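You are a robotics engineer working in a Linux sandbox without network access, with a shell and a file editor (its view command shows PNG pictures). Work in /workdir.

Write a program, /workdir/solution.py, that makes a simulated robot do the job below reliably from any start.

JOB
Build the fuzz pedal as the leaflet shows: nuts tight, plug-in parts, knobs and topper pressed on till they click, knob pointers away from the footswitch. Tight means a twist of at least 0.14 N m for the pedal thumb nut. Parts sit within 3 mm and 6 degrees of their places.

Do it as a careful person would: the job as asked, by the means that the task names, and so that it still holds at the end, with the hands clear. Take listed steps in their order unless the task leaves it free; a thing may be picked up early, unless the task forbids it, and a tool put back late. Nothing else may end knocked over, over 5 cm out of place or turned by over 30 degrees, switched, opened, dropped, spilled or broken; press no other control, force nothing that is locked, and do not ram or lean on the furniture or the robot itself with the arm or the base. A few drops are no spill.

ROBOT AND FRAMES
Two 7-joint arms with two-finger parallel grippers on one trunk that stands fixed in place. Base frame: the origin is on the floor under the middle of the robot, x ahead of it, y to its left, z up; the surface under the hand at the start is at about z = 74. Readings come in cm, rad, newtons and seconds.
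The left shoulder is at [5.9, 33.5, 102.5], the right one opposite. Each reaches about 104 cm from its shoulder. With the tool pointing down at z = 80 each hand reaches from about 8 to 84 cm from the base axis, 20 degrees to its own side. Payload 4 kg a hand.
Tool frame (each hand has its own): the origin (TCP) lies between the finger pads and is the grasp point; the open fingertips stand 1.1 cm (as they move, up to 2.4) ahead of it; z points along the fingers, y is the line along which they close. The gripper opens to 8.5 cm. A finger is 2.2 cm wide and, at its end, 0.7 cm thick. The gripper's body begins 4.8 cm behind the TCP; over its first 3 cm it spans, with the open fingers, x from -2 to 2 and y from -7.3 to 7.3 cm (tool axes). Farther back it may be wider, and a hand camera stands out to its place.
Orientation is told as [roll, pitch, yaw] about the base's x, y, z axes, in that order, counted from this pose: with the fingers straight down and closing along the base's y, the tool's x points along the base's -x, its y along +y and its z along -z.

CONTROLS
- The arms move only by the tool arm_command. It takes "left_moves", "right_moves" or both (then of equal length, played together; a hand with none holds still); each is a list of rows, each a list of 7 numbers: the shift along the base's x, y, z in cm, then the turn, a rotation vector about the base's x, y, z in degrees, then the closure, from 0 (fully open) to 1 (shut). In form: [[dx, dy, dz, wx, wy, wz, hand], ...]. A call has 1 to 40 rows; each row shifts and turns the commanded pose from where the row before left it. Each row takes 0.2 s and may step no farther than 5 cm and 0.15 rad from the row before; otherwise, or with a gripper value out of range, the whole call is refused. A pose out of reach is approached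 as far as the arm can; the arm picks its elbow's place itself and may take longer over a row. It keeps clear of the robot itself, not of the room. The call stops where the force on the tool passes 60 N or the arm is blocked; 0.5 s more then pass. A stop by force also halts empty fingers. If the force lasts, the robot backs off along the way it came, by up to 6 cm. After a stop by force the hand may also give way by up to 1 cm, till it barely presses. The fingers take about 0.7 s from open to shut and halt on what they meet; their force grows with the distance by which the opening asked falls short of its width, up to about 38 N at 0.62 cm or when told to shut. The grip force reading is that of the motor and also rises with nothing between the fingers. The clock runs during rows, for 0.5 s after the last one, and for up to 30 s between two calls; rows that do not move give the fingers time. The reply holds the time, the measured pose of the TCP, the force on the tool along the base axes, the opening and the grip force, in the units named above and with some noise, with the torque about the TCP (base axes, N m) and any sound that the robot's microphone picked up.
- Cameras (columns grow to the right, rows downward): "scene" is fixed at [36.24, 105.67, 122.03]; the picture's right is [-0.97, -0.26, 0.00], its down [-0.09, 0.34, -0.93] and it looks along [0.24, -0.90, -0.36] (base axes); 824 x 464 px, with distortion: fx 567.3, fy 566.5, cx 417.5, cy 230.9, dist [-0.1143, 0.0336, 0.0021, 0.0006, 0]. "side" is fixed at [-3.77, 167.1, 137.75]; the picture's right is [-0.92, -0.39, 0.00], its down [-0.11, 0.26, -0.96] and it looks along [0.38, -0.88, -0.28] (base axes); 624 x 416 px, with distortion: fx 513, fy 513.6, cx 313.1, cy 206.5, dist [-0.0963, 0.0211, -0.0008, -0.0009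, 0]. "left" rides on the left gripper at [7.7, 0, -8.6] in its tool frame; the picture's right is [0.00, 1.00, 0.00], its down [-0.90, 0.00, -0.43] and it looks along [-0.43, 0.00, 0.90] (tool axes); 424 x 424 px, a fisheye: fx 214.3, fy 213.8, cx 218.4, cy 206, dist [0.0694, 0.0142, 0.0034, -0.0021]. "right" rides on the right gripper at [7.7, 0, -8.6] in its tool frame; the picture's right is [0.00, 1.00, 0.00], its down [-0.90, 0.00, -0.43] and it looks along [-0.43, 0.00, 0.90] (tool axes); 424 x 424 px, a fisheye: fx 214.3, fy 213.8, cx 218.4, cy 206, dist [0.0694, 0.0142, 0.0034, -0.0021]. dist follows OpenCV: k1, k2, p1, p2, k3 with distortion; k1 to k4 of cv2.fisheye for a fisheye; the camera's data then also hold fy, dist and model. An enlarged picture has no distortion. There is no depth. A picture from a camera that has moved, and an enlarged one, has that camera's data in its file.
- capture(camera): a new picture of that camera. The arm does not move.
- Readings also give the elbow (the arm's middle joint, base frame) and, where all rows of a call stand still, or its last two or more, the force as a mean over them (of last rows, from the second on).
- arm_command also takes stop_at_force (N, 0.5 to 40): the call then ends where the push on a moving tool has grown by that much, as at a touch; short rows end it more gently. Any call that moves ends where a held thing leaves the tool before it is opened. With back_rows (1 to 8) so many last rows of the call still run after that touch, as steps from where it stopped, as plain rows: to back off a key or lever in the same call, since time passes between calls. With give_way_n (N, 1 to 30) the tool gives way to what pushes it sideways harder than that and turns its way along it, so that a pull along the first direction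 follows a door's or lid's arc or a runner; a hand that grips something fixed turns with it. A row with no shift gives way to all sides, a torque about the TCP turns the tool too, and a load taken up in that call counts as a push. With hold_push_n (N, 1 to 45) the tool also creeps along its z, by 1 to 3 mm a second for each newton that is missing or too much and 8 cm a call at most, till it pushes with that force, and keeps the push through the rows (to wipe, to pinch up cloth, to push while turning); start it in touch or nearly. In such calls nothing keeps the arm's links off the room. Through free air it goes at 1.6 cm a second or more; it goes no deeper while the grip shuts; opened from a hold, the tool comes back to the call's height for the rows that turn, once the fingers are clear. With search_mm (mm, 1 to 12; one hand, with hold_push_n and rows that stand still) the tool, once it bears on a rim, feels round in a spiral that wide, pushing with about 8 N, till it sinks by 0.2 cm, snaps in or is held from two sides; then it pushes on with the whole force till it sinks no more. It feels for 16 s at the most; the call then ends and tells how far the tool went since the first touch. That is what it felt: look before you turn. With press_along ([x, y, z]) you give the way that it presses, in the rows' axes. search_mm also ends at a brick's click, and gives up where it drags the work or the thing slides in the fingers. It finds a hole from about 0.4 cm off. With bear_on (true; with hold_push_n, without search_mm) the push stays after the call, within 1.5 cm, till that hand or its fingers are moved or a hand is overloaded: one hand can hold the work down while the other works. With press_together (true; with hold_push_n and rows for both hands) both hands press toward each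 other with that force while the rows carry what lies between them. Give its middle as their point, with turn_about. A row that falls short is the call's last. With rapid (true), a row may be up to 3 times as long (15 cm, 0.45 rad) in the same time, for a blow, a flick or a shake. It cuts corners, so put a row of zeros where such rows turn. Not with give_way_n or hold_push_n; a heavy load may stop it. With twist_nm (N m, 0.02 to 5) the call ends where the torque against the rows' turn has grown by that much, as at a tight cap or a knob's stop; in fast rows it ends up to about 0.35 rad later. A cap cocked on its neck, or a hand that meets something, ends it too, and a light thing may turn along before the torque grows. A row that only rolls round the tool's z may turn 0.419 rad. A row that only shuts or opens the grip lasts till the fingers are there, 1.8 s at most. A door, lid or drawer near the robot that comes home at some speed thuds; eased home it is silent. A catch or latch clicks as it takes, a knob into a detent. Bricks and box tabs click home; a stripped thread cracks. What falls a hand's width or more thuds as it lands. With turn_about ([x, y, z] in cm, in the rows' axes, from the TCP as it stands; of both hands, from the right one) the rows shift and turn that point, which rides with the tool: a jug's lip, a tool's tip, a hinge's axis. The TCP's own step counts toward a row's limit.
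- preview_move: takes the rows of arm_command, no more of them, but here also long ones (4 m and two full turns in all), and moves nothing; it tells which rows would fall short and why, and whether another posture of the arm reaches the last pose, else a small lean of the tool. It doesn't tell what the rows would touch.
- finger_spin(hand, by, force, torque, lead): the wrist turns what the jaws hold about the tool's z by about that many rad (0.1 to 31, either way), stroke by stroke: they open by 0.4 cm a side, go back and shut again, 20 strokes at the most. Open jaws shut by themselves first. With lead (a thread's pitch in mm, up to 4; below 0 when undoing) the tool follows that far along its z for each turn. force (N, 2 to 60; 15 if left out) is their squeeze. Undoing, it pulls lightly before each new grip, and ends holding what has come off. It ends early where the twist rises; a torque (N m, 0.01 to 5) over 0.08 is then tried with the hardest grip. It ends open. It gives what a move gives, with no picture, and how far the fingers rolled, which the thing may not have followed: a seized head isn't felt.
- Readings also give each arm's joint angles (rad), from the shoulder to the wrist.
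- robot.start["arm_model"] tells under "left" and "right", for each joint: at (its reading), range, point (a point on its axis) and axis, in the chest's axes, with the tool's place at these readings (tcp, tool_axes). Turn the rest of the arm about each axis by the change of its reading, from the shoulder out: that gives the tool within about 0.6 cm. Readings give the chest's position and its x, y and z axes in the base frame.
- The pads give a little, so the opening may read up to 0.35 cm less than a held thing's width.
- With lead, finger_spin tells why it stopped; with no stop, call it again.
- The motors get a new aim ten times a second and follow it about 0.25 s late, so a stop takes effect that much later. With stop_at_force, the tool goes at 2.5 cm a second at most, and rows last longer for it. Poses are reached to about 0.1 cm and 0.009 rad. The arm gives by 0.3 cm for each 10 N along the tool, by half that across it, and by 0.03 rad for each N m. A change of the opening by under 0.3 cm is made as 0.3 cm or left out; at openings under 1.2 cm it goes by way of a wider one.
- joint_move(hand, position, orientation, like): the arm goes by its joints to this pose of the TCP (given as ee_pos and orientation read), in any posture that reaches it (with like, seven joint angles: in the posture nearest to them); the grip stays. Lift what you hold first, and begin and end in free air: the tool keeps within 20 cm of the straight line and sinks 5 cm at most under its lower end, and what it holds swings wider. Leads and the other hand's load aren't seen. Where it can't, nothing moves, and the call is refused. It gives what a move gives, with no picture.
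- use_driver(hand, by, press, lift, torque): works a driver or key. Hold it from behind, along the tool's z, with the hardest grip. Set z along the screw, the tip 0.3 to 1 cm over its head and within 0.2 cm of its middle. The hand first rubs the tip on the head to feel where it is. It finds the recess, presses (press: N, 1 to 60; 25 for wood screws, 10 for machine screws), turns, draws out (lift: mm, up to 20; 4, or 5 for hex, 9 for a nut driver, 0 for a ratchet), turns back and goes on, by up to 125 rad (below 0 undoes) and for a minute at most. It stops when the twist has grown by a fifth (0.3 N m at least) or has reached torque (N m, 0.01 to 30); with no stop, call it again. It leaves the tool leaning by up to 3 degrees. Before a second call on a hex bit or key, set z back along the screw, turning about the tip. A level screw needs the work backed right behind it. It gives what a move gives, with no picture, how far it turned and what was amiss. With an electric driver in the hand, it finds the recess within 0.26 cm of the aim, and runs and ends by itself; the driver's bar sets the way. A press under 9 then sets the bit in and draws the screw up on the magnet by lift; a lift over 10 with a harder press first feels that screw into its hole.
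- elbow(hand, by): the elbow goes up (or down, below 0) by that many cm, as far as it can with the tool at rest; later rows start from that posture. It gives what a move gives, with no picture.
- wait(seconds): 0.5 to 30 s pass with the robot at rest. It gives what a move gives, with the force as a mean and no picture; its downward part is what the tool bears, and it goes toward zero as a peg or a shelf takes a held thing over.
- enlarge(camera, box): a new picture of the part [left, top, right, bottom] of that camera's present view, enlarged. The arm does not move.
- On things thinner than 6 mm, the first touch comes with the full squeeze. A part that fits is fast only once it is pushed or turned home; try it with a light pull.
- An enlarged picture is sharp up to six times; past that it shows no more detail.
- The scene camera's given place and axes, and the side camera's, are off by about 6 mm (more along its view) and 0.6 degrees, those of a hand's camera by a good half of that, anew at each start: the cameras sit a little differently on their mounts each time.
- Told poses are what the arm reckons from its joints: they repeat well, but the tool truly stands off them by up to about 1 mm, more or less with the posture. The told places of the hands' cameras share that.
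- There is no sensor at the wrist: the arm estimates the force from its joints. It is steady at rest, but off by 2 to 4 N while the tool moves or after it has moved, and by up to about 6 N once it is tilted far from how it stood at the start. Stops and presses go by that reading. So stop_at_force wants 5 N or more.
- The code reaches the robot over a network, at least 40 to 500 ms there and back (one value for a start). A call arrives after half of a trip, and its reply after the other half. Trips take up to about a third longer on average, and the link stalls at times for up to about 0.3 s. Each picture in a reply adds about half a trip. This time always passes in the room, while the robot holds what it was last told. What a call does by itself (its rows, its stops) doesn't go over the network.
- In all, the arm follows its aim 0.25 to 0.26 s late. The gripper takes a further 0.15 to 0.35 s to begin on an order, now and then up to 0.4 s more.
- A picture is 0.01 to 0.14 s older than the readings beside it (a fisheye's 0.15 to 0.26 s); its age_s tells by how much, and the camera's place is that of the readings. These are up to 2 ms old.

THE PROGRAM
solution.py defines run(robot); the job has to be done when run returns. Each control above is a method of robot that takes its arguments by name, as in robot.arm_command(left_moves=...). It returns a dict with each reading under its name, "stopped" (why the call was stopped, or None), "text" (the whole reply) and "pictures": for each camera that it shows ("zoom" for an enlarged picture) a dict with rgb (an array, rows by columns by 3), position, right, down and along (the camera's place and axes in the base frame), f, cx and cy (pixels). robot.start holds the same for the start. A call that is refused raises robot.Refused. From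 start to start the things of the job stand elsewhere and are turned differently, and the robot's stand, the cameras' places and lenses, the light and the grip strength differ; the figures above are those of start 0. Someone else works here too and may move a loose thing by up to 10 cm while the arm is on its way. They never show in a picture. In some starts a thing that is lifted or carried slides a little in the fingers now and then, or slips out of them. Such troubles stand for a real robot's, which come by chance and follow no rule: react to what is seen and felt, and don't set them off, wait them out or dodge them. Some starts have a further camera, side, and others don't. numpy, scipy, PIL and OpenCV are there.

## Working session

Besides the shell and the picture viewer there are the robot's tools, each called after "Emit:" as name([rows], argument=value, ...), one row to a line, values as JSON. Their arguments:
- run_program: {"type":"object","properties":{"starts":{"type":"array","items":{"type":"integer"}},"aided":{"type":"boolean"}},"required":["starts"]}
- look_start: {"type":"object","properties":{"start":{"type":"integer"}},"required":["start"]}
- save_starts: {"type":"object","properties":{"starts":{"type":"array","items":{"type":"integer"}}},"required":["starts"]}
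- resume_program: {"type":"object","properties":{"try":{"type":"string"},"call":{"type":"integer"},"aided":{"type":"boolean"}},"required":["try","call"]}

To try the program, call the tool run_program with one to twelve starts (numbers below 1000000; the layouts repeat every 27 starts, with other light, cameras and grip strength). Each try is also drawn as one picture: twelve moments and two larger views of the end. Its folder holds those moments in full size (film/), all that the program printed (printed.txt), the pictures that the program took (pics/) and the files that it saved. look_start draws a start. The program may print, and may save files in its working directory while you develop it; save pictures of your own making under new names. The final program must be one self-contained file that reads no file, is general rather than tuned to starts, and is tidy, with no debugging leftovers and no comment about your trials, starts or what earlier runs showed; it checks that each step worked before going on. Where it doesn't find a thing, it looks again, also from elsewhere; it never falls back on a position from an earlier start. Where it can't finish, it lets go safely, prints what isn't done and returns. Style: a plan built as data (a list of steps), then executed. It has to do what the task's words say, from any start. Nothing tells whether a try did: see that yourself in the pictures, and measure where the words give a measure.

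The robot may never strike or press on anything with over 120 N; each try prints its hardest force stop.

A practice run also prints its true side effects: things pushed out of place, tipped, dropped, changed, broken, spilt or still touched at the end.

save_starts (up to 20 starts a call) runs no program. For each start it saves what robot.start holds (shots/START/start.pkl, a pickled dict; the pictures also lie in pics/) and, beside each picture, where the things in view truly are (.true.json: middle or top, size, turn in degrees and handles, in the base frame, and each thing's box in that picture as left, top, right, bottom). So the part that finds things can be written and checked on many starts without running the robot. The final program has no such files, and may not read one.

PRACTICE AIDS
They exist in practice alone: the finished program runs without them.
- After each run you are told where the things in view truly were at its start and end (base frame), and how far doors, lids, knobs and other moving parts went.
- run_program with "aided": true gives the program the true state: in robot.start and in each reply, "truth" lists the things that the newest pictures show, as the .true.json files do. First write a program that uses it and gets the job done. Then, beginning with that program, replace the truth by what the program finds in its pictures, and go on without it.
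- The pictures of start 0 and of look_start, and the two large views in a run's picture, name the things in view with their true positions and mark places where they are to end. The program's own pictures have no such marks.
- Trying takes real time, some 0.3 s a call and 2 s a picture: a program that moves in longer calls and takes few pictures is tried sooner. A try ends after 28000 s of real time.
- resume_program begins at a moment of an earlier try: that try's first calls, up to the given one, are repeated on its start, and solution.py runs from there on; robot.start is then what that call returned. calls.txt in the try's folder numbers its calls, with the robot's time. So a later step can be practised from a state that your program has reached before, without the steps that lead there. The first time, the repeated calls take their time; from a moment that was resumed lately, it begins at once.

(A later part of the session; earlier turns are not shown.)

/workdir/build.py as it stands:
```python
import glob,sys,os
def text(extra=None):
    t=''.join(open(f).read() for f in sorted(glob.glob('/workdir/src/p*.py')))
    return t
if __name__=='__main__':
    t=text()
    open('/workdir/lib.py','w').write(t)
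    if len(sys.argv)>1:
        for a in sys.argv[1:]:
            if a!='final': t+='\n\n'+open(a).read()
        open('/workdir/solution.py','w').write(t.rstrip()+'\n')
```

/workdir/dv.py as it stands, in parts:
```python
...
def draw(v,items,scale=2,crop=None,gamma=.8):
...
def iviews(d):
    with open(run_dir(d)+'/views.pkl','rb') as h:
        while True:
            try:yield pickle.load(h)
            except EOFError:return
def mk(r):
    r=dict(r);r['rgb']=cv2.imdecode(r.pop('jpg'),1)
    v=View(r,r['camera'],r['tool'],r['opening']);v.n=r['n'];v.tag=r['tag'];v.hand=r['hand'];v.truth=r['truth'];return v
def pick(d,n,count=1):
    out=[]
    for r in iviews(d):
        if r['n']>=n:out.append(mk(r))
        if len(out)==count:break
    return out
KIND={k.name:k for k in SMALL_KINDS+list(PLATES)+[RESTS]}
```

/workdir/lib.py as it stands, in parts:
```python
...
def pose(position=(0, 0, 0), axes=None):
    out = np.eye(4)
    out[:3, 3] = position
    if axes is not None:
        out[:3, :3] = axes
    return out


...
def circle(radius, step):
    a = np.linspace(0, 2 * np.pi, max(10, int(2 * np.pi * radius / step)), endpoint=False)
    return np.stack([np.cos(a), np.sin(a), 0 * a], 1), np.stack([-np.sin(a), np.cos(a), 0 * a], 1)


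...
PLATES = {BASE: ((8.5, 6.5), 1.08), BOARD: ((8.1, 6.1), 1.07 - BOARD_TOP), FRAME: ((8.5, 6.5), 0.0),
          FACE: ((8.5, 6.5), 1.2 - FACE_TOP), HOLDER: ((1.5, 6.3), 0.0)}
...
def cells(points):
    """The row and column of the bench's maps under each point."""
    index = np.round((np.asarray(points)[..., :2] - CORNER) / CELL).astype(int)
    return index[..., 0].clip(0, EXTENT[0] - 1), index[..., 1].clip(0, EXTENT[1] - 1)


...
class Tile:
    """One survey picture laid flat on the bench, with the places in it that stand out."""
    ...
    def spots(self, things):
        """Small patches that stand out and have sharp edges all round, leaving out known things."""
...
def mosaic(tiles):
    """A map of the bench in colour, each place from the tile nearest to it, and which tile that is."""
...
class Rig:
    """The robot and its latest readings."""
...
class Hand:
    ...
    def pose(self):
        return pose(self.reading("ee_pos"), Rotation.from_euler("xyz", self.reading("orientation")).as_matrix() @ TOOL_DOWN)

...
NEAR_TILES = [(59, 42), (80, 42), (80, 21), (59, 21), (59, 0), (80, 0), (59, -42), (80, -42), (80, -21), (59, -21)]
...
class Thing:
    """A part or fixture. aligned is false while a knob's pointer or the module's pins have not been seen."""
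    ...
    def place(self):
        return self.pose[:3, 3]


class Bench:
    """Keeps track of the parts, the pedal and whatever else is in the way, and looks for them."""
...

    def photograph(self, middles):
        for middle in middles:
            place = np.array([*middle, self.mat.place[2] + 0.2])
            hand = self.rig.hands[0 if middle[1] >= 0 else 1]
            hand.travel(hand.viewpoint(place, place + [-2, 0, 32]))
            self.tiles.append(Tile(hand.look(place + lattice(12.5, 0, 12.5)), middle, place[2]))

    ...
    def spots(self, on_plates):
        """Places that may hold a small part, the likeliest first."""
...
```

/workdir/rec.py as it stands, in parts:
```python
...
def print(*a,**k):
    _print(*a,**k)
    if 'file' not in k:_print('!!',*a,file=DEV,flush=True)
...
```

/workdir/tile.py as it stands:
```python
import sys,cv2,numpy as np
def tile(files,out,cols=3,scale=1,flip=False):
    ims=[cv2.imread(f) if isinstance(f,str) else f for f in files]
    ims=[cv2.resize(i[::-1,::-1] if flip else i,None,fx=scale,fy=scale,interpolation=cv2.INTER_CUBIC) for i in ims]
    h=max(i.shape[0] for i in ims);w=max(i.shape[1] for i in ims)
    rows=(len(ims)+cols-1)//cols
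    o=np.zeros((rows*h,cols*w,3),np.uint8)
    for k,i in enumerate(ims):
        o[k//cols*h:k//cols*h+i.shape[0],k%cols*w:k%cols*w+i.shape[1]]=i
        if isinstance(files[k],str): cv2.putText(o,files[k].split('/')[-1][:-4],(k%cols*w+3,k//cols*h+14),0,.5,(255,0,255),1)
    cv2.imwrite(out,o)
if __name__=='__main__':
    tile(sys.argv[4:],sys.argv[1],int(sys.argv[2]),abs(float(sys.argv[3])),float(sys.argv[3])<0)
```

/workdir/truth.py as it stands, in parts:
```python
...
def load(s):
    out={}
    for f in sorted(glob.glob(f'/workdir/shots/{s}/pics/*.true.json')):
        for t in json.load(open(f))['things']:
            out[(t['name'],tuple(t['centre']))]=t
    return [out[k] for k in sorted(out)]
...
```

```bash
cd /workdir && grep -E '^(PICK|STOCK|!!|==|STATE)| rec ' runs/024_start13/dev.txt | cut -c1-130 | head -95
```

```text
== step 0 get ready
STATE 1 call 14 real 21 cpu 1
== step 1 lay the spacer
  37 rec [ 86.1 -35.6] black knob 0.89 t36; 0.9s
  43 rec [ 50.4 -37.1] battery 0.69 t91; thumb nut 0.42 t85; 10.2s
  49 rec [53.7 -8.5] thumb nut 0.72 t0; 1.5s
  55 rec [ 56.  -16.6] thumb nut 0.75 t0; 1.6s
  62 rec [54.7  0.3] thumb nut 0.81 t0; 1.4s
  69 rec [ 67.6 -49. ] teal knob 0.88 t0; 1.4s
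  76 rec [57.5 15. ] spacer 0.83 t0; 0.8s
  82 rec [60.4 39.5] spacer 0.91 t0; 0.8s
  89 rec [60.7 -7.8] spacer 0.92 t0; 0.8s
  96 rec [57.7 32.5] spacer 0.80 t0; 0.7s
  103 rec [ 54.  -22.7] thumb nut 0.83 t0; 1.0s
  109 rec [ 59.8 -22.4] module 0.92 t103; transistor 0.63 t92; 13.4s
  116 rec [61.3  2.1] transistor 0.63 t93; topper 0.25 t108; 5.2s
  123 rec [ 84.7 -43.1] topper 0.70 t1; spacer 0.29 t72; 2.9s
  129 rec [ 60.2 -15.8] transistor 0.64 t90; spacer 0.28 t71; 4.2s
  136 rec [75.8 50.2] topper 0.34 t71; transistor 0.29 t16; 2.8s
  145 rec [ 84.  -40.6] topper 0.28 t85; transistor 0.28 t103; 3.0s
  151 rec [ 85.5 -37.2] black knob 0.91 t37; 1.2s
  158 rec [79.5 50.1] transistor 0.30 t105; topper 0.30 t107; 2.0s
  164 rec [83.9 50. ] topper 0.29 t75; transistor 0.27 t16; 2.6s
  170 rec [64.9 50.2] topper 0.32 t87; transistor 0.29 t86; 3.5s
  176 rec [69.2 50.1] topper 0.31 t108; transistor 0.29 t104; 3.4s
  182 rec [60.9 50.2] topper 0.30 t72; transistor 0.28 t105; 2.9s
  189 rec [ 50.  -38.7] battery 0.35 t88; thumb nut 0.34 t45; 9.5s
  196 rec [88.2 49.8] transistor 0.26 t18; topper 0.26 t107; 2.0s
  203 rec [ 50.1 -31.5] topper 0.27 t91; transistor 0.24 t85; 3.1s
  220 rec [79.2 51.7] transistor 0.29 t3; topper 0.28 t107; 3.2s
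  226 rec [64.8 55.3] topper 0.26 t72; transistor 0.24 t75; 4.4s
  232 rec [64.7 51.8] topper 0.32 t87; transistor 0.28 t109; 3.6s
  238 rec [66.9 51.5] topper 0.32 t108; transistor 0.29 t22; 3.3s
  244 rec [79.3 55.5] transistor 0.23 t0; topper 0.22 t108; 3.0s
  250 rec [75.7 51.7] topper 0.34 t69; battery 0.29 t70; 7.8s
  256 rec [60.9 53.9] transistor 0.23 t19; topper 0.22 t73; 4.0s
  262 rec [49.7 50.2] transistor 0.28 t15; topper 0.27 t106; 4.1s
  269 rec [ 92.5 -70. ] topper 0.28 t87; black knob 0.26 t72; 4.6s
  275 rec [ 90.5 -50.8] module 0.30 t104; topper 0.29 t90; 11.4s
  281 rec [ 84.8 -47.3] transistor 0.34 t28; topper 0.34 t91; 1.8s
  287 rec [ 54.2 -21. ] thumb nut 0.37 t27; topper 0.36 t39; 8.4s
  294 rec [78.6 53.4] battery 0.26 t83; transistor 0.25 t9; 9.1s
  301 rec [ 72.3 -48.9] topper 0.29 t107; transistor 0.26 t41; 2.2s
  307 rec [ 90.6 -68.8] transistor 0.24 t25; spacer 0.18 t87; 2.4s
  314 rec [84.6 27.4] transistor 0.33 t37; topper 0.30 t102; 2.1s
STOCK call 318 lacking ['red knob']
STATE S318 call 318 real 907 cpu 177
PICK spacer [60.838 -7.743 75.691] t0 r c2.0 -30/25>30/25 (-0.75,0.30) w1.40 -> [79.522 -7.362 77.369] t0
STATE 2 call 338 real 953 cpu 179
== step 2 lay the spacer
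  340 rec [79.6 -7.4]  0.0s
  368 rec [ 64.8 -18.3] topper 0.50 t78; black knob 0.38 t76; 4.1s
  375 rec [75.7 50.2] topper 0.33 t71; transistor 0.30 t105; 2.1s
  381 rec [61.  50.1] topper 0.30 t72; transistor 0.28 t13; 2.2s
  390 rec [ 84.  -40.6] topper 0.29 t86; transistor 0.27 t164; 2.6s
  396 rec [ 85.5 -37.3] black knob 0.46 t83; topper 0.41 t82; 3.7s
  403 rec [64.8 50.2] topper 0.32 t73; transistor 0.29 t13; 3.5s
  409 rec [69.2 50.1] topper 0.31 t72; transistor 0.30 t105; 3.2s
  415 rec [84. 50.] topper 0.29 t106; transistor 0.27 t105; 1.9s
  421 rec [79.5 50.2] topper 0.34 t106; transistor 0.31 t17; 1.8s
  427 rec [88.5 49.9] topper 0.27 t107; transistor 0.27 t106; 1.7s
  434 rec [ 84.8 -47.3] transistor 0.34 t19; topper 0.31 t103; 1.6s
  451 rec [79.2 51.8] topper 0.34 t68; transistor 0.29 t2; 2.5s
  457 rec [64.6 51.9] topper 0.32 t87; transistor 0.27 t72; 3.0s
  463 rec [64.8 55.4] topper 0.27 t72; transistor 0.27 t107; 3.6s
  469 rec [75.4 53.9] topper 0.28 t84; transistor 0.27 t2; 9.9s
  475 rec [66.9 51.5] battery 0.36 t87; topper 0.34 t70; 11.9s
  481 rec [79.3 55.5] transistor 0.25 t0; topper 0.23 t87; 3.7s
  487 rec [60.9 53.9] topper 0.25 t104; transistor 0.22 t109; 4.2s
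  493 rec [75.9 51.8] topper 0.32 t69; battery 0.32 t69; 9.9s
  499 rec [49.7 50.4] topper 0.29 t73; transistor 0.28 t11; 3.4s
  505 rec [60.6 51.7] transistor 0.31 t19; topper 0.29 t92; 3.8s
  512 rec [ 66.4 -48.7] teal knob 0.74 t10; 1.6s
  519 rec [56.7 50.1] transistor 0.29 t9; topper 0.28 t105; 2.9s
  526 rec [ 90.5 -50.8] topper 0.29 t110; transistor 0.27 t145; 11.3s
  532 rec [ 50.1 -38.8] battery 0.39 t91; topper 0.37 t87; 9.0s
  538 rec [ 50.2 -31.5] topper 0.34 t84; transistor 0.25 t34; 2.1s
  544 rec [64.9 -6.7] topper 0.47 t79; black knob 0.43 t86; 5.0s
  551 rec [84.5 27.4] transistor 0.33 t143; topper 0.31 t105; 2.3s
STOCK call 555 lacking ['red knob']
STATE S555 call 555 real 1535 cpu 314
PICK spacer [57.517 14.899 75.691] t0 r c1.5 15/15>-15/15 (-0.60,0.30) w1.40 -> [ 79.587 -17.412  77.367] t0
STATE 3 call 576 real 1601 cpu 317
== step 3 lay the spacer
  578 rec [ 79.6 -17.5]  0.0s
  606 rec [ 72.7 -51.8] red knob 0.85 t0; 0.9s
STOCK call 610 lacking []
STATE S610 call 610 real 1673 cpu 327
PICK spacer [57.714 32.112 74.591] t0 l c1.5 -30/10>-15/10 (-0.45,0.30) w1.40 -> [65.567 -7.449 77.356] t0
STATE 4 call 630 real 1718 cpu 329
== step 4 lay the spacer
PICK spacer [60.602 39.192 74.591] t0 l c1.6 90/20>-15/20 (-0.75,0.30) w1.40 -> [ 65.517 -17.513  77.27 ] t0
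STATE 5 call 651 real 1779 cpu 332
== step 5 lay the circuit board
PICK circuit board [74.028  4.485 74.791] t0 r c1.0 0/10>0/10 (0.00,0.15) w1.80 -> [ 72.525 -12.495  76.18 ] t0
```

```bash
cd /workdir && cat src/p24_survey.py src/p22_recognise.py; cat dv.py
```

```text
# ---------------------------------------------------------------------------- the bench seen from above

CELL = 0.1
CORNER, EXTENT = np.array([35.0, -75.0]), (800, 1500)
MAT_HALF, MAT_MARGIN, MAT_THICKNESS = (16, 38), 0.4, 1.1


def cells(points):
    """The row and column of the bench's maps under each point."""
    index = np.round((np.asarray(points)[..., :2] - CORNER) / CELL).astype(int)
    return index[..., 0].clip(0, EXTENT[0] - 1), index[..., 1].clip(0, EXTENT[1] - 1)


def paint(chart, points, value):
    """Fills the hull of the points on a map of the bench."""
    corners = np.round((points[:, 1::-1] - CORNER[::-1]) / CELL * 16).astype(np.int32)
    return cv2.fillConvexPoly(chart, cv2.convexHull(corners), value, cv2.LINE_8, 4)


def disc(radius):
    return cv2.getStructuringElement(cv2.MORPH_ELLIPSE, (2 * round(radius / CELL) + 1,) * 2)


class Tile:
    """One survey picture laid flat on the bench, with the places in it that stand out."""

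    def __init__(self, view, middle, level):
        self.view, self.middle, self.level = view, np.array([*middle, level]), level
        rows, columns = cells([self.middle - 18, self.middle + 18])
        self.window = np.s_[rows[0]:rows[1], columns[0]:columns[1]]
        self.points = np.dstack([*(np.mgrid[self.window] * CELL + CORNER[:, None, None]),
                                 np.full(np.mgrid[self.window][0].shape, level)])
        uv = view.pixels(self.points)
        self.seen = view.shows(self.points.reshape(-1, 3), 1).reshape(uv.shape[:2])
        self.rgb = cv2.GaussianBlur(view.sample(uv, view.rgb), (0, 0), 1)
        self.image = view.sample(uv)

    @cached_property
    def contrast(self):
        """How far each place differs from the strips of bench both along and across it, from 0 to 1."""
        small = cv2.resize(self.image, None, fx=1 / 3, fy=1 / 3, interpolation=cv2.INTER_AREA)
        backs = [cv2.resize(ndimage.median_filter(small, size), self.image.shape[1::-1]) for size in ((35, 1, 1), (1, 35, 1))]
        return np.minimum(np.min([np.linalg.norm(self.image - back, axis=2) for back in backs], 0) / 35, 1)

    def spots(self, things):
        """Small patches that stand out and have sharp edges all round, leaving out known things."""
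        free = (self.seen & ~self.cover(things, 0.3)).astype(np.float32)
        gx, gy = (cv2.Sobel(self.image, cv2.CV_32F, *order, scale=1 / 8) for order in ((1, 0), (0, 1)))
        weight = free / ((gx ** 2 + gy ** 2).sum(2) + 8 ** 2)
        xx, xy, yy = (cv2.GaussianBlur((a * b).sum(2) * weight, (0, 0), 0.6 / CELL) for a, b in ((gx, gx), (gx, gy), (gy, gy)))
        all_round = (xx + yy) / 2 - np.hypot((xx - yy) / 2, xy)
        strength = np.sqrt(cv2.GaussianBlur(self.contrast * free, (0, 0), 0.45 / CELL)) * np.minimum(all_round / 0.16, 1)
        peaks = (strength >= cv2.dilate(strength, disc(0.9))) & (strength > 0.12)
        return [(float(strength[tuple(index)]), self.points[tuple(index)]) for index in np.argwhere(peaks)]

    def cover(self, things, margin):
        """Where the things hide the bench in this picture."""
        chart, eye = np.zeros(EXTENT, np.uint8), self.view.eye
        for thing in things:
            for corners in thing.kind.shape.corners:
                rays = at(thing.pose, corners) - eye
                paint(chart, eye + rays * (self.level - eye[2]) / rays[:, 2:], 1)
        return cv2.dilate(chart[self.window], disc(margin)) > 0


def mosaic(tiles):
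    """A map of the bench in colour, each place from the tile nearest to it, and which tile that is."""
    rgb, source, nearest = np.zeros((*EXTENT, 3), np.uint8), np.full(EXTENT, -1, np.int8), np.full(EXTENT, 99, np.float32)
    for number, tile in enumerate(tiles):
        distance = np.linalg.norm(tile.points - tile.middle, axis=2)
        better = tile.seen & (distance <= nearest[tile.window])
        rgb[tile.window][better], nearest[tile.window][better] = tile.rgb[better], distance[better]
        source[tile.window][better] = number
    return rgb, source


def best_patch(mask, half, yaws, hollow=False):
    """The place and turn at which a rectangle best covers a mask and no more, and how well."""
    coarse = 4
    mask = cv2.resize(mask.astype(np.float32), None, fx=1 / coarse, fy=1 / coarse, interpolation=cv2.INTER_AREA)
    steps = np.arange(-int(np.hypot(*half) / CELL / coarse) - 5, int(np.hypot(*half) / CELL / coarse) + 6) * CELL * coarse
    grid, best = np.stack(np.meshgrid(steps, steps, indexing="ij"), -1), (-1, None)
    for yaw in yaws:
        outside = (abs(grid @ rot(yaw * Z)[:2, :2]) - half).max(-1)
        inner, outer = (abs(outside + 0.2) < 0.8, abs(outside - 2) < 0.7) if hollow else (outside < 0, abs(outside - 0.8) < 0.6)
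        score = cv2.filter2D(mask, -1, (inner / inner.sum() - outer / outer.sum()).astype(np.float32),
                             borderType=cv2.BORDER_CONSTANT)
        if score.max() > best[0]:
            place = CORNER + (np.add(np.unravel_index(score.argmax(), score.shape), 0.375)) * coarse * CELL
            best = (float(score.max()), pose([*place, 0], rot(yaw * Z)))
    return best


def find_plate(views, kind, T, shift=1.2, turn=6 * DEG, either_way=False):
    """Fits one of the big parts, which lies level somewhere near T."""
    views = [v for v in views if len(v.outline(kind.shape, T)[0]) > 20]
    if not views:
        return Fit(T, 0.0, 0)
    yaws = np.linspace(-turn, turn, 2 * int(turn / (1.2 * DEG)) + 1)
    fits = []
    for flip in (0, np.pi) if either_way and not kind.same else (0,):
        poses = [pose(T[:3, 3], rot((flip + yaw) * Z) @ T[:3, :3]) for yaw in yaws]
        start = scan(views, kind.shape, poses, lattice(shift, 0, 0.1), 0.22)[0][1]
        slack = (1, 1, 0.3, 0.01, 0.01, 0.2)
        fits.append(fit(views, kind.shape, fit(views, kind.shape, start, 0.4, slack).pose, 0.12, slack))
    return max(fits, key=lambda result: result.score)


def find_mat(tiles, masks, level):
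    half = np.subtract(MAT_HALF, MAT_MARGIN)
    _, T = best_patch(masks["blue"], half, np.arange(-20, 21, 2) * DEG)
    corners = [(*(half * s), 0) for s in ((1, 1), (1, -1), (-1, -1), (-1, 1))]
    border = Shape(marks=[Stroke(a, b) for a, b in zip(corners, np.roll(corners, 1, 0))], step=0.5)
    T, views = shifted(T, level * Z), [tile.view for tile in tiles]
    start = scan(views, border, [turned(T, a * DEG * Z, T[:3, 3]) for a in np.arange(-1.5, 1.6, 0.25)], lattice(1.2, 0, 0.1), 0.15)
    return fit(views, border, start[0][1], 0.2, (1, 1, 0.05, 0.001, 0.001, 0.1))


# ---------------------------------------------------------------------------- telling what a thing is

def colour_masks(rgb):
    hsv = cv2.cvtColor(np.atleast_3d(rgb).astype(np.float32).reshape(len(rgb), -1, 3) / 255, cv2.COLOR_RGB2HSV)
    hue, rich, bright = np.moveaxis(hsv.reshape(rgb.shape), -1, 0)

    def hues(low, high):
        return (hue - low) % 360 < high - low

    return {"red": hues(-25, 12) & (rich > 0.42), "orange": hues(0, 27) & (rich > 0.48),
            "gold": hues(25, 75) & ((rich > 0.6) | (bright > 0.93) & (hue > 44)),
            "wood": hues(20, 50) & (rich > 0.27) & (rich < 0.68), "green": hues(95, 160) & (rich > 0.25),
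            "teal": hues(155, 194) & (rich > 0.3), "blue": hues(194, 230) & (rich > 0.27),
            "pale": (rich < 0.27) & (bright > 0.45), "dark": (bright < 0.2) | (rich < 0.27) & (bright < 0.5)}


def colour_share(views, kind, T):
    """How much of a part's outline is filled with its own colours."""
    if not kind.colours:
        return 1.0
    shares = []
    for view in views:
        points = at(T, 0.8 * kind.shape.skin)
        points = points[view.shows(points)]
        if len(points):
            masks = colour_masks(view.sample(view.pixels(points), view.rgb))
            shares.append(np.any([masks[c] for c in kind.colours], 0).mean())
    return float(np.mean(shares)) if shares else 0.0


def attitudes(kind):
    """Ways to be turned, some 18 degrees apart, leaving out those that look the same."""
    found = []
    for tilt in np.arange(0, 91 if kind.same and kind.round else 181, 18) * DEG:
        yaws = np.linspace(0, 2 * np.pi, max(1, round(22 * np.sin(tilt))), endpoint=False)
        rolls = [0] if kind.round else np.arange(0, 180, 18) * DEG
        if tilt < 91 * DEG or len(kind.same) < 2:
            found += [rot(yaw * Z) @ rot(tilt * Y) @ rot(roll * Z) for yaw in yaws for roll in rolls]
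    return found


def pointer_of(views, T):
    """The turn of a knob's white pointer about the knob's axis, or None if it is not seen."""
    yaws = np.arange(0, 360, 1.5) * DEG
    spokes = np.linspace(0.3, 0.85, 8)[:, None] * np.array([heading(yaw) for yaw in yaws])[:, None] + 0.9 * Z
    whiteness = []
    for view in views:
        points = at(T, spokes)
        facing = unit(view.eye - T[:3, 3]) @ T[:3, 2]
        if facing > 0.2 and view.shows(points.reshape(-1, 3)).mean() > 0.8:
            pale = np.quantile(view.sample(view.pixels(points)).min(2), 0.3, axis=1)
            whiteness.append(pale - ndimage.median_filter(pale, 41, mode="wrap"))
    if whiteness:
        ridge = ndimage.gaussian_filter1d(np.mean(whiteness, 0), 2.5, mode="wrap")
        if ridge.max() > 12:
            weight = np.maximum(ridge - ridge.max() / 2, 0) * (abs(wrap(yaws - yaws[ridge.argmax()])) < 0.5)
            return float(np.angle(weight @ np.exp(1j * yaws)))
    return None


def hint_share(views, kind, T):
    """How well pins, legs or a pointer show where the pose has them; a half where nothing tells."""
    if kind in KNOBS:
        return 0.5 if pointer_of(views, T) is None else 1.0
    hints = Shape(bulk=kind.shape.solid, hints=kind.shape.hints, step=0.03)
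    if sum(len(view.outline(hints, T, rough=True)[0]) for view in views) < 20:
        return 0.5
    return scan(views, hints, [T], np.zeros((1, 3)), 0.1)[0][0]


def settle(views, kind, T, reach=0.2):
    """Fits a small part from a rough pose; the score also counts its hints and colours."""
    slack = (1, 1, 1, 0.5, 0.5, 0.5)
    result = fit(views, kind.shape, fit(views, kind.shape, T, reach, slack).pose, 0.08, slack)
    rough = scan(views, kind.shape, [result.pose], np.zeros((1, 3)), 0.07)[0][0]
    result.score = (result.score + rough) / 2 * (0.85 + 0.3 * hint_share(views, kind, result.pose))
    result.score *= min(1, 0.4 + 1.5 * colour_share(views, kind, result.pose))
    return result


def best_fit(views, kind, place):
    """The best fit of one kind of small part near a place, however it is turned."""
    size = kind.shape.radius
    step = max(0.13, 0.085 * size)
    found = scan(views, kind.shape, [pose(place, axes) for axes in attitudes(kind)], lattice(0.6 + 0.5 * size, 1.0, step), 1.25 * step)
    best = max((settle(views, kind, T, 1.5 * step) for _, T in found[:4]), key=lambda result: result.score)
    if best.score > 0.4 and len(kind.same) < 2:
        rivals = [best.pose @ pose(axes=rot(quarters * np.pi / 2 * Y)) for quarters in ((2,) if kind.round else (1, 2, 3))]
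        best = max([best] + [settle(views, kind, T, 0.15) for T in rivals], key=lambda result: result.score)
    if 0.4 < best.score < 0.72:
        nearby = [best.pose @ pose(axes=rot(turn)) for turn in lattice(11, 0 if kind.round else 11, 5) * DEG]
        found = scan(views, kind.shape, nearby, lattice(0.3, 0.5, 0.06), 0.07)
        best = max([best] + [settle(views, kind, T, 0.08) for _, T in found[:3]], key=lambda result: result.score)
    return best


def recognise(views, place, kinds):
    """The kinds that the small part near a place could be, with their fits, the likeliest first."""
    around = place + lattice(1.2, 0, 0.15)
    seen = colour_masks(np.concatenate([view.sample(view.pixels(around), view.rgb) for view in views]))
    fits = []
    for kind in kinds:
        if not kind.colours or seen[kind.colours[0]].mean() > 0.06:
            fits.append((kind, best_fit(views, kind, place)))
            if fits[-1][1].score > 0.72:
                break
    return sorted(fits, key=lambda entry: -entry[1].score)
from lib import *
import pickle,glob
from tile import tile
np.set_printoptions(precision=3,suppress=True,linewidth=170)
def told(p):
    R=np.stack([p['right'],p['down'],p['along']],1);u,_,vt=np.linalg.svd(R)
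    return pose(p['position'],u@vt)
NOM=pose([7.69,0,-8.59],np.stack([[0,1,0],unit([-.9027,0,-.4303]),unit([-.4303,0,.9027])],1))
def oldview(f,opening=8.53,fix=np.eye(4)):
    p=pickle.load(open(f,'rb'));c=told(p)
    return View(p,c@fix,c@inv(NOM),opening)
def draw(v,items,scale=2,crop=None,gamma=.8):
    im=cv2.resize((255*(v.rgb[...,::-1]/255.)**gamma).astype(np.uint8),None,fx=scale,fy=scale,interpolation=cv2.INTER_CUBIC)
    allp=[]
    for k,(s,T) in enumerate(items):
        _,uv,_=v.outline(s,T)
        for u in (uv+.5)*scale-.5:
            cv2.circle(im,tuple(int(round(a*16)) for a in u),12,[(255,0,255),(0,255,255),(0,0,255),(255,255,0)][k%4],-1,cv2.LINE_AA,4);allp.append(u)
    if crop and allp:
        c=((np.min(allp,0)+np.max(allp,0))/2).astype(int)
        im=cv2.getRectSubPix(im,(crop,crop),(float(c[0]),float(c[1])))
    return im
def loadall(f):
    out=[]
    with open(f,'rb') as h:
        while True:
            try:out.append(pickle.load(h))
            except EOFError:return out
def run_dir(k):
    return sorted(glob.glob(f'/workdir/runs/{int(k):03d}_*'))[-1] if str(k).isdigit() else k
def views(d):
    out=[]
    for r in loadall(run_dir(d)+'/views.pkl'):
        r['rgb']=cv2.imdecode(r.pop('jpg'),1)
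        v=View(r,r['camera'],r['tool'],r['opening']);v.n=r['n'];v.tag=r['tag'];v.hand=r['hand'];v.truth=r['truth'];out.append(v)
    return out
def log(d):return loadall(run_dir(d)+'/log.pkl')
def label(im,t):
    im=np.ascontiguousarray(im).copy();cv2.putText(im,str(t),(3,14),0,.5,(255,0,255),1);return im
def sheet(V,out='pics/a.png',cols=4,scale=1):tile([label(v.rgb[...,::-1],f'{v.n} {v.tag}') for v in V],out,cols,scale)
def iviews(d):
    with open(run_dir(d)+'/views.pkl','rb') as h:
        while True:
            try:yield pickle.load(h)
            except EOFError:return
def mk(r):
    r=dict(r);r['rgb']=cv2.imdecode(r.pop('jpg'),1)
    v=View(r,r['camera'],r['tool'],r['opening']);v.n=r['n'];v.tag=r['tag'];v.hand=r['hand'];v.truth=r['truth'];return v
def pick(d,n,count=1):
    out=[]
    for r in iviews(d):
        if r['n']>=n:out.append(mk(r))
        if len(out)==count:break
    return out
KIND={k.name:k for k in SMALL_KINDS+list(PLATES)+[RESTS]}
```

```bash
cd /workdir && cat src/p20_fit.py src/p10_shapes.py; cat off.py | head -40
```

```text
# ---------------------------------------------------------------------------- fitting shapes to pictures

class View:
    """An enlarged picture of a hand camera, with the poses of the camera and the tool."""

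    def __init__(self, picture, camera, tool, opening):
        self.rgb, self.camera, self.tool, self.opening = picture["rgb"], camera, tool, opening
        self.f, self.centre = picture["f"], np.array([picture["cx"], picture["cy"]])
        self.size = np.array(self.rgb.shape[1::-1])
        self.image = cv2.GaussianBlur(np.sqrt(self.rgb.astype(np.float32) + 8) * 20, (0, 0), 0.9)
        self.screens = [(gripper_shape(opening), tool)]
        self.edge_maps = {}

    @property
    def eye(self):
        return self.camera[:3, 3]

    def pixels(self, points):
        p = (points - self.eye) @ self.camera[:3, :3]
        return self.f * p[..., :2] / np.maximum(p[..., 2:], 0.1) + self.centre

    def rays(self, pixels):
        p = (np.asarray(pixels, float) - self.centre) / self.f
        return unit(np.concatenate([p, np.ones_like(p[..., :1])], -1) @ self.camera[:3, :3].T)

    def on_level(self, pixels, z):
        d = self.rays(pixels)
        return self.eye + d * (z - self.eye[2]) / d[..., 2:]

    def sample(self, pixels, image=None):
        grid = np.asarray(pixels, np.float32).reshape(len(pixels), -1, 2)
        out = cv2.remap(self.image if image is None else image, grid, None, cv2.INTER_LINEAR,
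                        borderMode=cv2.BORDER_REPLICATE)
        return out.reshape(*pixels.shape[:-1], -1)

    def shows(self, points, margin=4):
        uv = self.pixels(points)
        seen = ((uv > margin) & (uv < self.size - margin)).all(-1)
        for shape, T in self.screens:
            back = inv(T)
            seen &= ~shape.hides(at(back, points), at(back, self.eye), 0.04)
        return seen

    def outline(self, shape, T, rough=False):
        """The shape's visible edge points: in space, in the picture, and their normals in the picture."""
        points, along = shape.edges(at(inv(T), self.eye), rough)
        points, along = at(T, points), along @ T[:3, :3].T
        uv = self.pixels(points)
        tangent = self.pixels(points + 0.01 * along) - uv
        seen = self.shows(points)
        return points[seen], uv[seen], unit(tangent[seen] @ [[0, 1], [-1, 0]])

    def find_edges(self, uv, normals, reach):
        """For each point, how far along its normal the likeliest edge lies, and its contrast."""
        steps = np.arange(-int(reach) - 2, int(reach) + 3.0)
        tangents = normals @ [[0, 1], [-1, 0]]
        strip = uv[:, None] + steps[:, None] * normals[:, None]
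        profile = sum(self.sample(strip + s * tangents[:, None]) for s in (-1.5, 0, 1.5)) / 3
        slope = np.linalg.norm(profile[:, 2:] - profile[:, :-2], axis=2) / 2
        mid, before, after = slope[:, 1:-1], slope[:, :-2], slope[:, 2:]
        peak = (mid >= before) & (mid > after)
        worth = peak * mid / (mid + 2 * FAINT) * np.exp(-(steps[2:-2] / reach) ** 2)
        rows, best = np.arange(len(uv)), worth.argmax(1)
        m, b, a = mid[rows, best], before[rows, best], after[rows, best]
        offset = steps[2:-2][best] + np.clip((a - b) / (4 * m - 2 * a - 2 * b + 1e-6), -0.5, 0.5)
        return offset, m * peak[rows, best]

    def edge_map(self, radius):
        """For eight directions of the normal, how firm an edge lies within radius pixels of each pixel."""
        radius = int(np.clip(round(radius), 1, 12))
        if radius not in self.edge_maps:
            gx, gy = (cv2.Sobel(self.image, cv2.CV_32F, *order, scale=1 / 8) for order in ((1, 0), (0, 1)))
            xx, xy, yy = (cv2.blur((a * b).sum(2), (3, 3)) for a, b in ((gx, gx), (gx, gy), (gy, gy)))
            disc = cv2.getStructuringElement(cv2.MORPH_ELLIPSE, (radius | 1, radius | 1))
            layers = []
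            for a in np.arange(8) * np.pi / 4:
                lead = np.maximum((xx - yy) * np.cos(a) + 2 * xy * np.sin(a) - 0.3 * (xx + yy), 0) / 0.7
                firm = cv2.dilate(firmness(np.sqrt(lead)).astype(np.float32), disc)
                layers.append(255 * cv2.GaussianBlur(firm, (0, 0), radius / 2))
            self.edge_maps = {radius: np.array(layers, np.uint8)}
        return self.edge_maps[radius]

    def motion(self, points, normals):
        """How many pixels each point goes along its normal for a shift by 1 cm along x, y and z."""
        p = (points - self.eye) @ self.camera[:3, :3]
        inward = -(normals * p[:, :2]).sum(1, keepdims=True) / p[:, 2:]
        return self.f / p[:, 2:] * np.concatenate([normals, inward], 1) @ self.camera[:3, :3].T


FAINT = 4.0


@dataclass
class Fit:
    pose: np.ndarray
    score: float
    points: int


def firmness(contrast):
    return contrast ** 2 / (contrast ** 2 + FAINT ** 2)


def match(view, shape, T, reach):
    """Edge matches of a shape in a view: points, their motion, their misses in pixels, their weights."""
    points, uv, normals = view.outline(shape, T)
    if not len(points):
        return points, points, np.zeros(0), np.zeros(0)
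    miss, contrast = view.find_edges(uv, normals, reach)
    return points, view.motion(points, normals), miss, firmness(contrast)


def fit(views, shape, T, reach=0.2, slack=(1, 1, 1, 1, 1, 1), prior=None):
    """Moves the shape till its edges lie on the pictures' edges.

    reach is how far off (cm) it may be at first; slack is how far it may differ from the prior
    along and about x, y and z. A list of shapes gives one for each view.
    """
    shapes = shape if isinstance(shape, list) else [shape] * len(views)
    prior = T if prior is None else prior
    scale = np.mean([v.f / np.linalg.norm(v.eye - T[:3, 3]) for v in views])
    stiffness = np.diag(16 / np.square(slack))
    for pixels in np.geomspace(max(reach * scale, 3), 2, 7):
        points, motion, miss, firm = map(np.concatenate, zip(*(match(*p, T, pixels) for p in zip(views, shapes))))
        J = np.concatenate([motion, np.cross(points - T[:3, 3], motion)], 1)
        off = np.concatenate([prior[:3, 3] - T[:3, 3], rotvec(prior[:3, :3] @ T[:3, :3].T)])
        step = np.zeros(6)
        for width in (0.6, 0.4, 0.3):
            weight = firm / (1 + ((miss - J @ step) / max(width * pixels, 0.8)) ** 2) ** 2
            H = J.T @ (J * weight[:, None]) + stiffness
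            step = np.linalg.solve(H, J.T @ (weight * miss) + stiffness @ off)
        T = pose(T[:3, 3] + step[:3], rot(step[3:]) @ T[:3, :3])
    return Fit(T, *agreement(views, shapes, T))


def refit(views, shape, T, reaches, slack):
    """The best of several fits near a known pose, each begun with another reach."""
    fits = [fit(views, shape, fit(views, shape, T, reach, slack).pose, 0.07, slack, T) for reach in reaches]
    return max(fits, key=lambda result: result.score)


def agreement(views, shapes, T):
    """The share of the visible edge points that lie on an edge, and how many are visible."""
    shapes = shapes if isinstance(shapes, list) else [shapes] * len(views)
    _, _, miss, firm = map(np.concatenate, zip(*(match(*p, T, 3) for p in zip(views, shapes))))
    return float((firm * np.exp(-(miss / 1.8) ** 2)).sum() / max(len(miss), 1)), len(miss)


def lattice(xy, z, step):
    """Shifts of up to xy sideways and z upward or downward."""
    ranges = [np.arange(-int(r / step), int(r / step) + 1) * step for r in (xy, xy, z)]
    return np.stack(np.meshgrid(*ranges), -1).reshape(-1, 3)


def scan(views, shape, poses, shifts, tolerance):
    """Tries each pose with each shift; gives for each pose its best score and place, the best first."""
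    shapes = shape if isinstance(shape, list) else [shape] * len(views)
    middle = poses[0][:3, 3]
    tables = []
    for view in views:
        moves = np.round(view.pixels(middle + shifts) - view.pixels(middle)).astype(int).clip(-200, 200)
        pad = int(abs(moves).max())
        edges = np.pad(view.edge_map(tolerance * view.f / np.linalg.norm(view.eye - middle)), ((0, 0), (pad, pad), (pad, pad)))
        moves, which = np.unique(moves @ [1, edges.shape[2]], return_inverse=True)
        tables.append((edges, pad, moves, which))
    found = []
    for T in poses:
        total, count = np.zeros(len(shifts)), 4
        for view, shape, (edges, pad, moves, which) in zip(views, shapes, tables):
            _, uv, normals = view.outline(shape, T, rough=True)
            layer = np.round(np.arctan2(normals[:, 1], normals[:, 0]) * 8 / np.pi).astype(int) % 8
            index = np.ravel_multi_index((layer, *(np.round(uv).astype(int) + pad).T[::-1]), edges.shape)
            total += edges.ravel()[index[:, None] + moves].sum(0, dtype=np.uint32)[which]
            count += len(uv)
        found.append((total.max() / count / 255, shifted(T, shifts[total.argmax()])))
    return sorted(found, key=lambda entry: -entry[0])

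# ---------------------------------------------------------------------------- shapes

class Ring:
    """A circle on a face that looks up (side 1) or down (side -1)."""

    def __init__(self, radius, z, xy=(0, 0), side=1):
        self.radius, self.middle, self.side = radius, np.array([*xy, z], float), side

    def edges(self, eye, step):
        if (eye[2] - self.middle[2]) * self.side < 0.1 * np.linalg.norm(eye - self.middle):
            return []
        out, along = circle(self.radius, step)
        return [(self.middle + self.radius * out, along)]


class Stroke:
    """A straight line on a face with the given normal, or seen from all sides."""

    def __init__(self, a, b, normal=None):
        self.a, self.b, self.normal = np.array(a, float), np.array(b, float), normal

    def edges(self, eye, step):
        if self.normal is not None and unit(eye - self.a) @ self.normal < 0.1:
            return []
        return [line(self.a, self.b, step)]


class Cone:
    """An upright cylinder or blunt cone; rims tells which of (lower, upper) rim make an edge."""

    def __init__(self, radius, z0, z1, xy=(0, 0), top=None, rims=(True, True), sides=True):
        self.radii = (radius, radius if top is None else top)
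        self.z, self.xy, self.rims, self.sides = (z0, z1), np.array([*xy, 0.0]), rims, sides

    def edges(self, eye, step):
        rel = eye - self.xy
        slope = (self.radii[0] - self.radii[1]) / (self.z[1] - self.z[0])
        reach = self.radii[0] - slope * (rel[2] - self.z[0])
        found = []
        for radius, z, side, wanted in zip(self.radii, self.z, (-1, 1), self.rims):
            if wanted:
                out, along = circle(radius, step)
                seen = (out @ rel > reach) | ((rel[2] - z) * side > 0)
                found.append((self.xy + radius * out[seen] + z * Z, along[seen]))
        if self.sides and np.hypot(*rel[:2]) > abs(reach):
            for sign in (-1, 1):
                out = heading(yaw_of(rel) + sign * np.arccos(reach / np.hypot(*rel[:2])))
                found.append(line(*(self.xy + r * out + z * Z for r, z in zip(self.radii, self.z)), step))
        return found

    def hides(self, points, eye, grow):
        p, d = points - self.xy, eye - points
        radius = (max(self.radii) if grow > 0 else min(self.radii)) + grow
        a = np.maximum((d[:, :2] ** 2).sum(1), 1e-9)
        mid = -(p[:, :2] * d[:, :2]).sum(1) / a
        square = mid ** 2 - ((p[:, :2] ** 2).sum(1) - radius ** 2) / a
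        half = np.sqrt(np.maximum(square, 0))
        t = (np.array([[self.z[0] - grow], [self.z[1] + grow]]) - p[:, 2]) / (d[:, 2] + 1e-9)
        return np.maximum(np.maximum(mid - half, t.min(0)), 0) < np.minimum(np.minimum(mid + half, t.max(0)), 1)

    def skin(self, step):
        rows = []
        for s in np.linspace(0, 1, int((self.z[1] - self.z[0]) / step) + 2):
            radius = self.radii[0] + s * (self.radii[1] - self.radii[0])
            rows.append(self.xy + radius * circle(radius, step)[0] + (self.z[0] + s * (self.z[1] - self.z[0])) * Z)
        return np.concatenate(rows + [[self.xy + z * Z for z in self.z]])


class Box:
    """A block along the axes; skip names the faces (axis, end) whose edges are not looked for."""

    def __init__(self, xs, ys, zs, skip=()):
        self.ends = np.sort(np.array([xs, ys, zs], float), axis=1).T
        self.skip = skip

    def edges(self, eye, step):
        facing = [eye < self.ends[0], eye > self.ends[1]]
        found = []
        for (i, j), a, b in itertools.product([(0, 1), (0, 2), (1, 2)], (0, 1), (0, 1)):
            if (facing[a][i] or facing[b][j]) and (i, a) not in self.skip and (j, b) not in self.skip:
                ends = self.ends.copy()
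                ends[:, i], ends[:, j] = self.ends[a, i], self.ends[b, j]
                found.append(line(*ends, step))
        return found

    def hides(self, points, eye, grow):
        t = ((self.ends + [[-grow], [grow]])[:, None] - points) / (eye - points + 1e-9)
        return np.maximum(t.min(0).max(1), 0) < np.minimum(t.max(0).min(1), 1)

    def skin(self, step):
        grids = [np.linspace(a, b, int((b - a) / step) + 2) for a, b in self.ends.T]
        points = np.stack(np.meshgrid(*grids), -1).reshape(-1, 3)
        return points[np.isclose(points[:, None], self.ends).any((1, 2))]


def circle(radius, step):
    a = np.linspace(0, 2 * np.pi, max(10, int(2 * np.pi * radius / step)), endpoint=False)
    return np.stack([np.cos(a), np.sin(a), 0 * a], 1), np.stack([-np.sin(a), np.cos(a), 0 * a], 1)


def line(a, b, step):
    length = np.linalg.norm(b - a)
    count = max(1, int(length / max(step, np.sqrt(length * step) / 4)))
    s = (np.arange(count) + 0.5) / count
    return a + s[:, None] * (b - a), np.tile((b - a) / length, (count, 1))


class Shape:
    """Solids that have edges and hide things, marks that only have edges, and plain bulk.

    Hints are edges whose place is known only roughly.
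    """

    def __init__(self, solids=(), marks=(), bulk=(), hints=(), step=0.1):
        self.drawn, self.solid, self.hints, self.step = [*solids, *marks], [*solids, *bulk], list(hints), step

    @cached_property
    def skin(self):
        return np.concatenate([solid.skin(0.35) for solid in self.solid])

    @cached_property
    def corners(self):
        """For each solid, points whose hull it is."""
        return [solid.skin(0.3 if isinstance(solid, Cone) else 99) for solid in self.solid]

    @cached_property
    def radius(self):
        return float(np.linalg.norm(self.skin, axis=1).max())

    def hides(self, points, eye, grow):
        hidden = np.zeros(len(points), bool)
        for solid in self.solid:
            hidden |= solid.hides(points, eye, grow)
        return hidden

    def edges(self, eye, rough=False):
        items, step = (self.drawn + self.hints, 2 * self.step) if rough else (self.drawn, self.step)
        found = [e for item in items for e in item.edges(eye, step)]
        if not found:
            return np.zeros((0, 3)), np.zeros((0, 3))
        points, along = (np.concatenate(column) for column in zip(*found))
        seen = ~self.hides(points, eye, -0.015)
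        return points[seen], along[seen]

from dv import *
import time,sys
from types import SimpleNamespace as NS
def load_bench(d):
    s=int(d.split('start')[1]);S=pickle.load(open(d+'/stock.pkl','rb'))
    rig=Rig(NS(start=pickle.load(open(f'/workdir/shots/{s%27}/start.pkl','rb'))));B=Bench(rig)
    B.mat.pose=S['mat'];B.pedal=S['pedal'];B.clutter=S['clutter'].astype(np.float32)
    B.loose=[Thing(KIND[n],T,a) for n,T,a in S['loose']];B.fixtures=[Thing(KIND[n],T) for n,T in S['fixtures']]
    return B
def tilt_of(R):return round(np.arcsin(R[2,0])/DEG)
def az_of(R):return round(yaw_of(np.cross(R[:,1],Z)*-1)/DEG)
def desc(m,T):
    a=(T@inv(m.held))[:3,:3];b=(m.target@inv(m.held))[:3,:3];g=at(m.held,m.grip.middle)
    return f'{m.hand.name[0]} c{m.cost:.1f} {az_of(a)}/{tilt_of(a)}>{az_of(b)}/{tilt_of(b)} ({g[0]:.2f},{tip_of(m.grip.width)-g[2]:.2f})'
STEPS=[(SPACER,(*p,.6),1.0) for p in POSTS]+[(BOARD,(0,0,0),0),(MODULE,(.6,0,2.61),0)]+[(TRANSISTOR,(*p,2.56),0) for p in SOCKETS]+[(BATTERY,(-2.6,0,2.21),0),(FRAME,(0,0,0),0),(FACE,(0,0,0),0),None]+[(NUT,(*p,4.8),0) for p in POSTS]+[(TOPPER,(-5.8,0,5.6),0)]+[(k,(*p,5.4),0) for k,p in zip(KNOBS,POTS)]
if __name__=='__main__':
  for d in sys.argv[1:]:
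    B=load_bench(d);print('==',d)
    for st in STEPS:
        if st is None:B.pedal=shifted(B.pedal,[62-B.pedal[0,3],0,0]);continue
        k,p,lift=st;th=[t for t in B.loose if t.kind is k][0];t0=time.time();out=f'{k.name[:10]} t{angle(th.pose[:3,2],Z)/DEG:.0f}:'
        for it in range(4):
            m,done=Planner(B,th).route(seat_poses(k,shifted(B.pedal@pose(p),lift*Z)),straight_down if k is NUT else in_good_view)
            if m is None:out+=' NONE';break
            out+=' '+desc(m,th.pose)
            if done:break
            out+=f' stage({m.target[0,3]:.0f},{m.target[1,3]:.0f}) t{angle(m.target[:3,2],Z)/DEG:.0f};'
            th.pose=shifted(m.target,-.15*Z);th.aligned=k not in KNOBS or th.pose[2,2]>.95
        B.loose.remove(th);B.built.append((k,pose(p)))
        print(out,'%.0fs'%(time.time()-t0))
```

```bash
cd /workdir && python3 build.py >/dev/null; cat > sv.py <<'E'
"""python3 sv.py rundir firstcall stateName: redo the survey's spots offline"""
from dv import *
import sys
from types import SimpleNamespace as NS
def bench_of(d,state,n0,ntiles=10):
    S=pickle.load(open(f'{d}/state{state}.pkl','rb'))
    rig=Rig(NS(start=pickle.load(open(d+'/start.pkl','rb'))));B=Bench(rig)
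    B.mat.pose=S['mat'];B.pedal=S['pedal'];B.clutter=S['clutter'].astype(np.float32);B.astray=False
    B.loose=[Thing(KIND[n],T,a) for n,T,a in S['loose']];B.fixtures=[Thing(KIND[n],T) for n,T in S['fixtures']]
    B.built=[(KIND[n],T) for n,T in S['built']]
    if n0 is not None:
        V=[]
        for r in iviews(d):
            if r['n']>=n0 and r['tag']=='photograph':V.append(mk(r))
            if len(V)==ntiles:break
        B.tiles=[Tile(v,m,B.mat.place[2]+.2) for v,m in zip(V,NEAR_TILES)]
    return B
if __name__=='__main__':
    B=bench_of('runs/'+sys.argv[1],sys.argv[3],int(sys.argv[2]))
    keep=B.loose;B.loose=[t for t in keep if t.kind in PLATES]
    rgb,src=mosaic(B.tiles);im=rgb[..., ::-1].copy()
    for i,(s,p,e) in enumerate(B.spots(False)[:40]):
        r,c=cells(p);cv2.circle(im,(int(c),int(r)),14,(255,0,255),1)
    im=np.ascontiguousarray(im[::-1,::-1][150:720,150:1350])
    for i,(s,p,e) in enumerate(B.spots(False)[:40]):
        r,c=cells(p);cv2.putText(im,f'{s:.2f}',(1499-int(c)-150+10,799-int(r)-150),0,.4,(0,255,255),1)
    cv2.imwrite('pics/a.png',im)
E
python3 sv.py 024_start11 0 S318
```

```text
(no output)
```

View /workdir/pics/a.png

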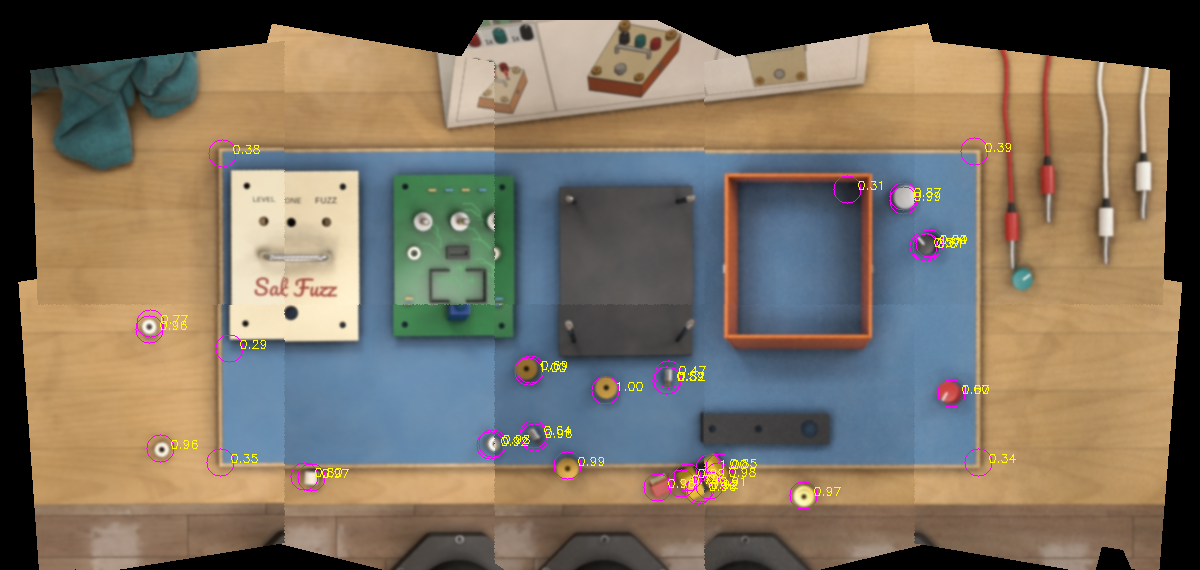

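```bash
cd /workdir && python3 sv.py 024_start13 0 S318
```

```text
(no output)
```

View /workdir/pics/a.png

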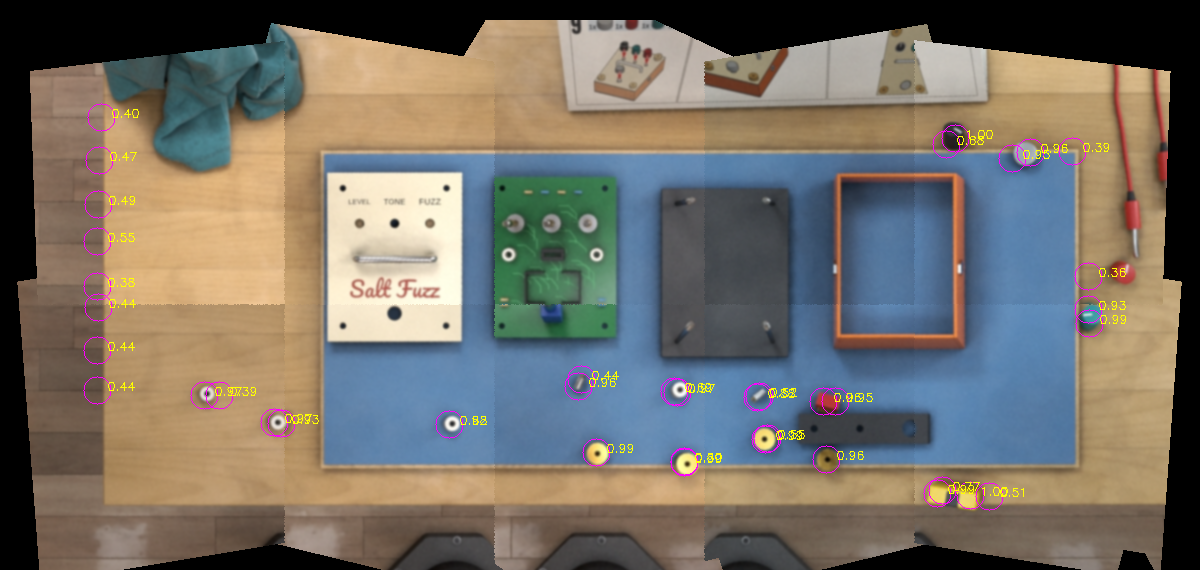

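```bash
cd /workdir && cat > t27.py <<'E'
from sv import *
ims=[]
for d,st,n,pl in (('runs/024_start11','S566',422,(64.8,-8)),('runs/024_start13','S555',368,(64.8,-18.3)),('runs/024_start4','S454',450,(83.8,-1.4))):
    B=bench_of(d,st,None)
    V=pick(d,n,3)
    for t in B.loose:
        if np.linalg.norm(t.place[:2]-pl)<2.5:
            print(t.kind.name,t.place,t.pose[:3,2],t.aligned,B.pedal[:3,3])
            ims+=[draw(v,[(t.kind.shape,t.pose)],.8) for v in V]
tile(ims,'pics/a.png',3,1)
E
python3 t27.py
```

```text
black knob [65.13  -7.795 75.516] [ 0.976 -0.001  0.219] False [72.688 -2.496 76.327]
topper [ 64.901 -17.474  75.267] [ 0.974 -0.098  0.204] True [ 72.575 -12.429  76.267]
black knob [84.076 -2.155 75.991] [-0. -0.  1.] True [72.547  2.532 76.266]
```

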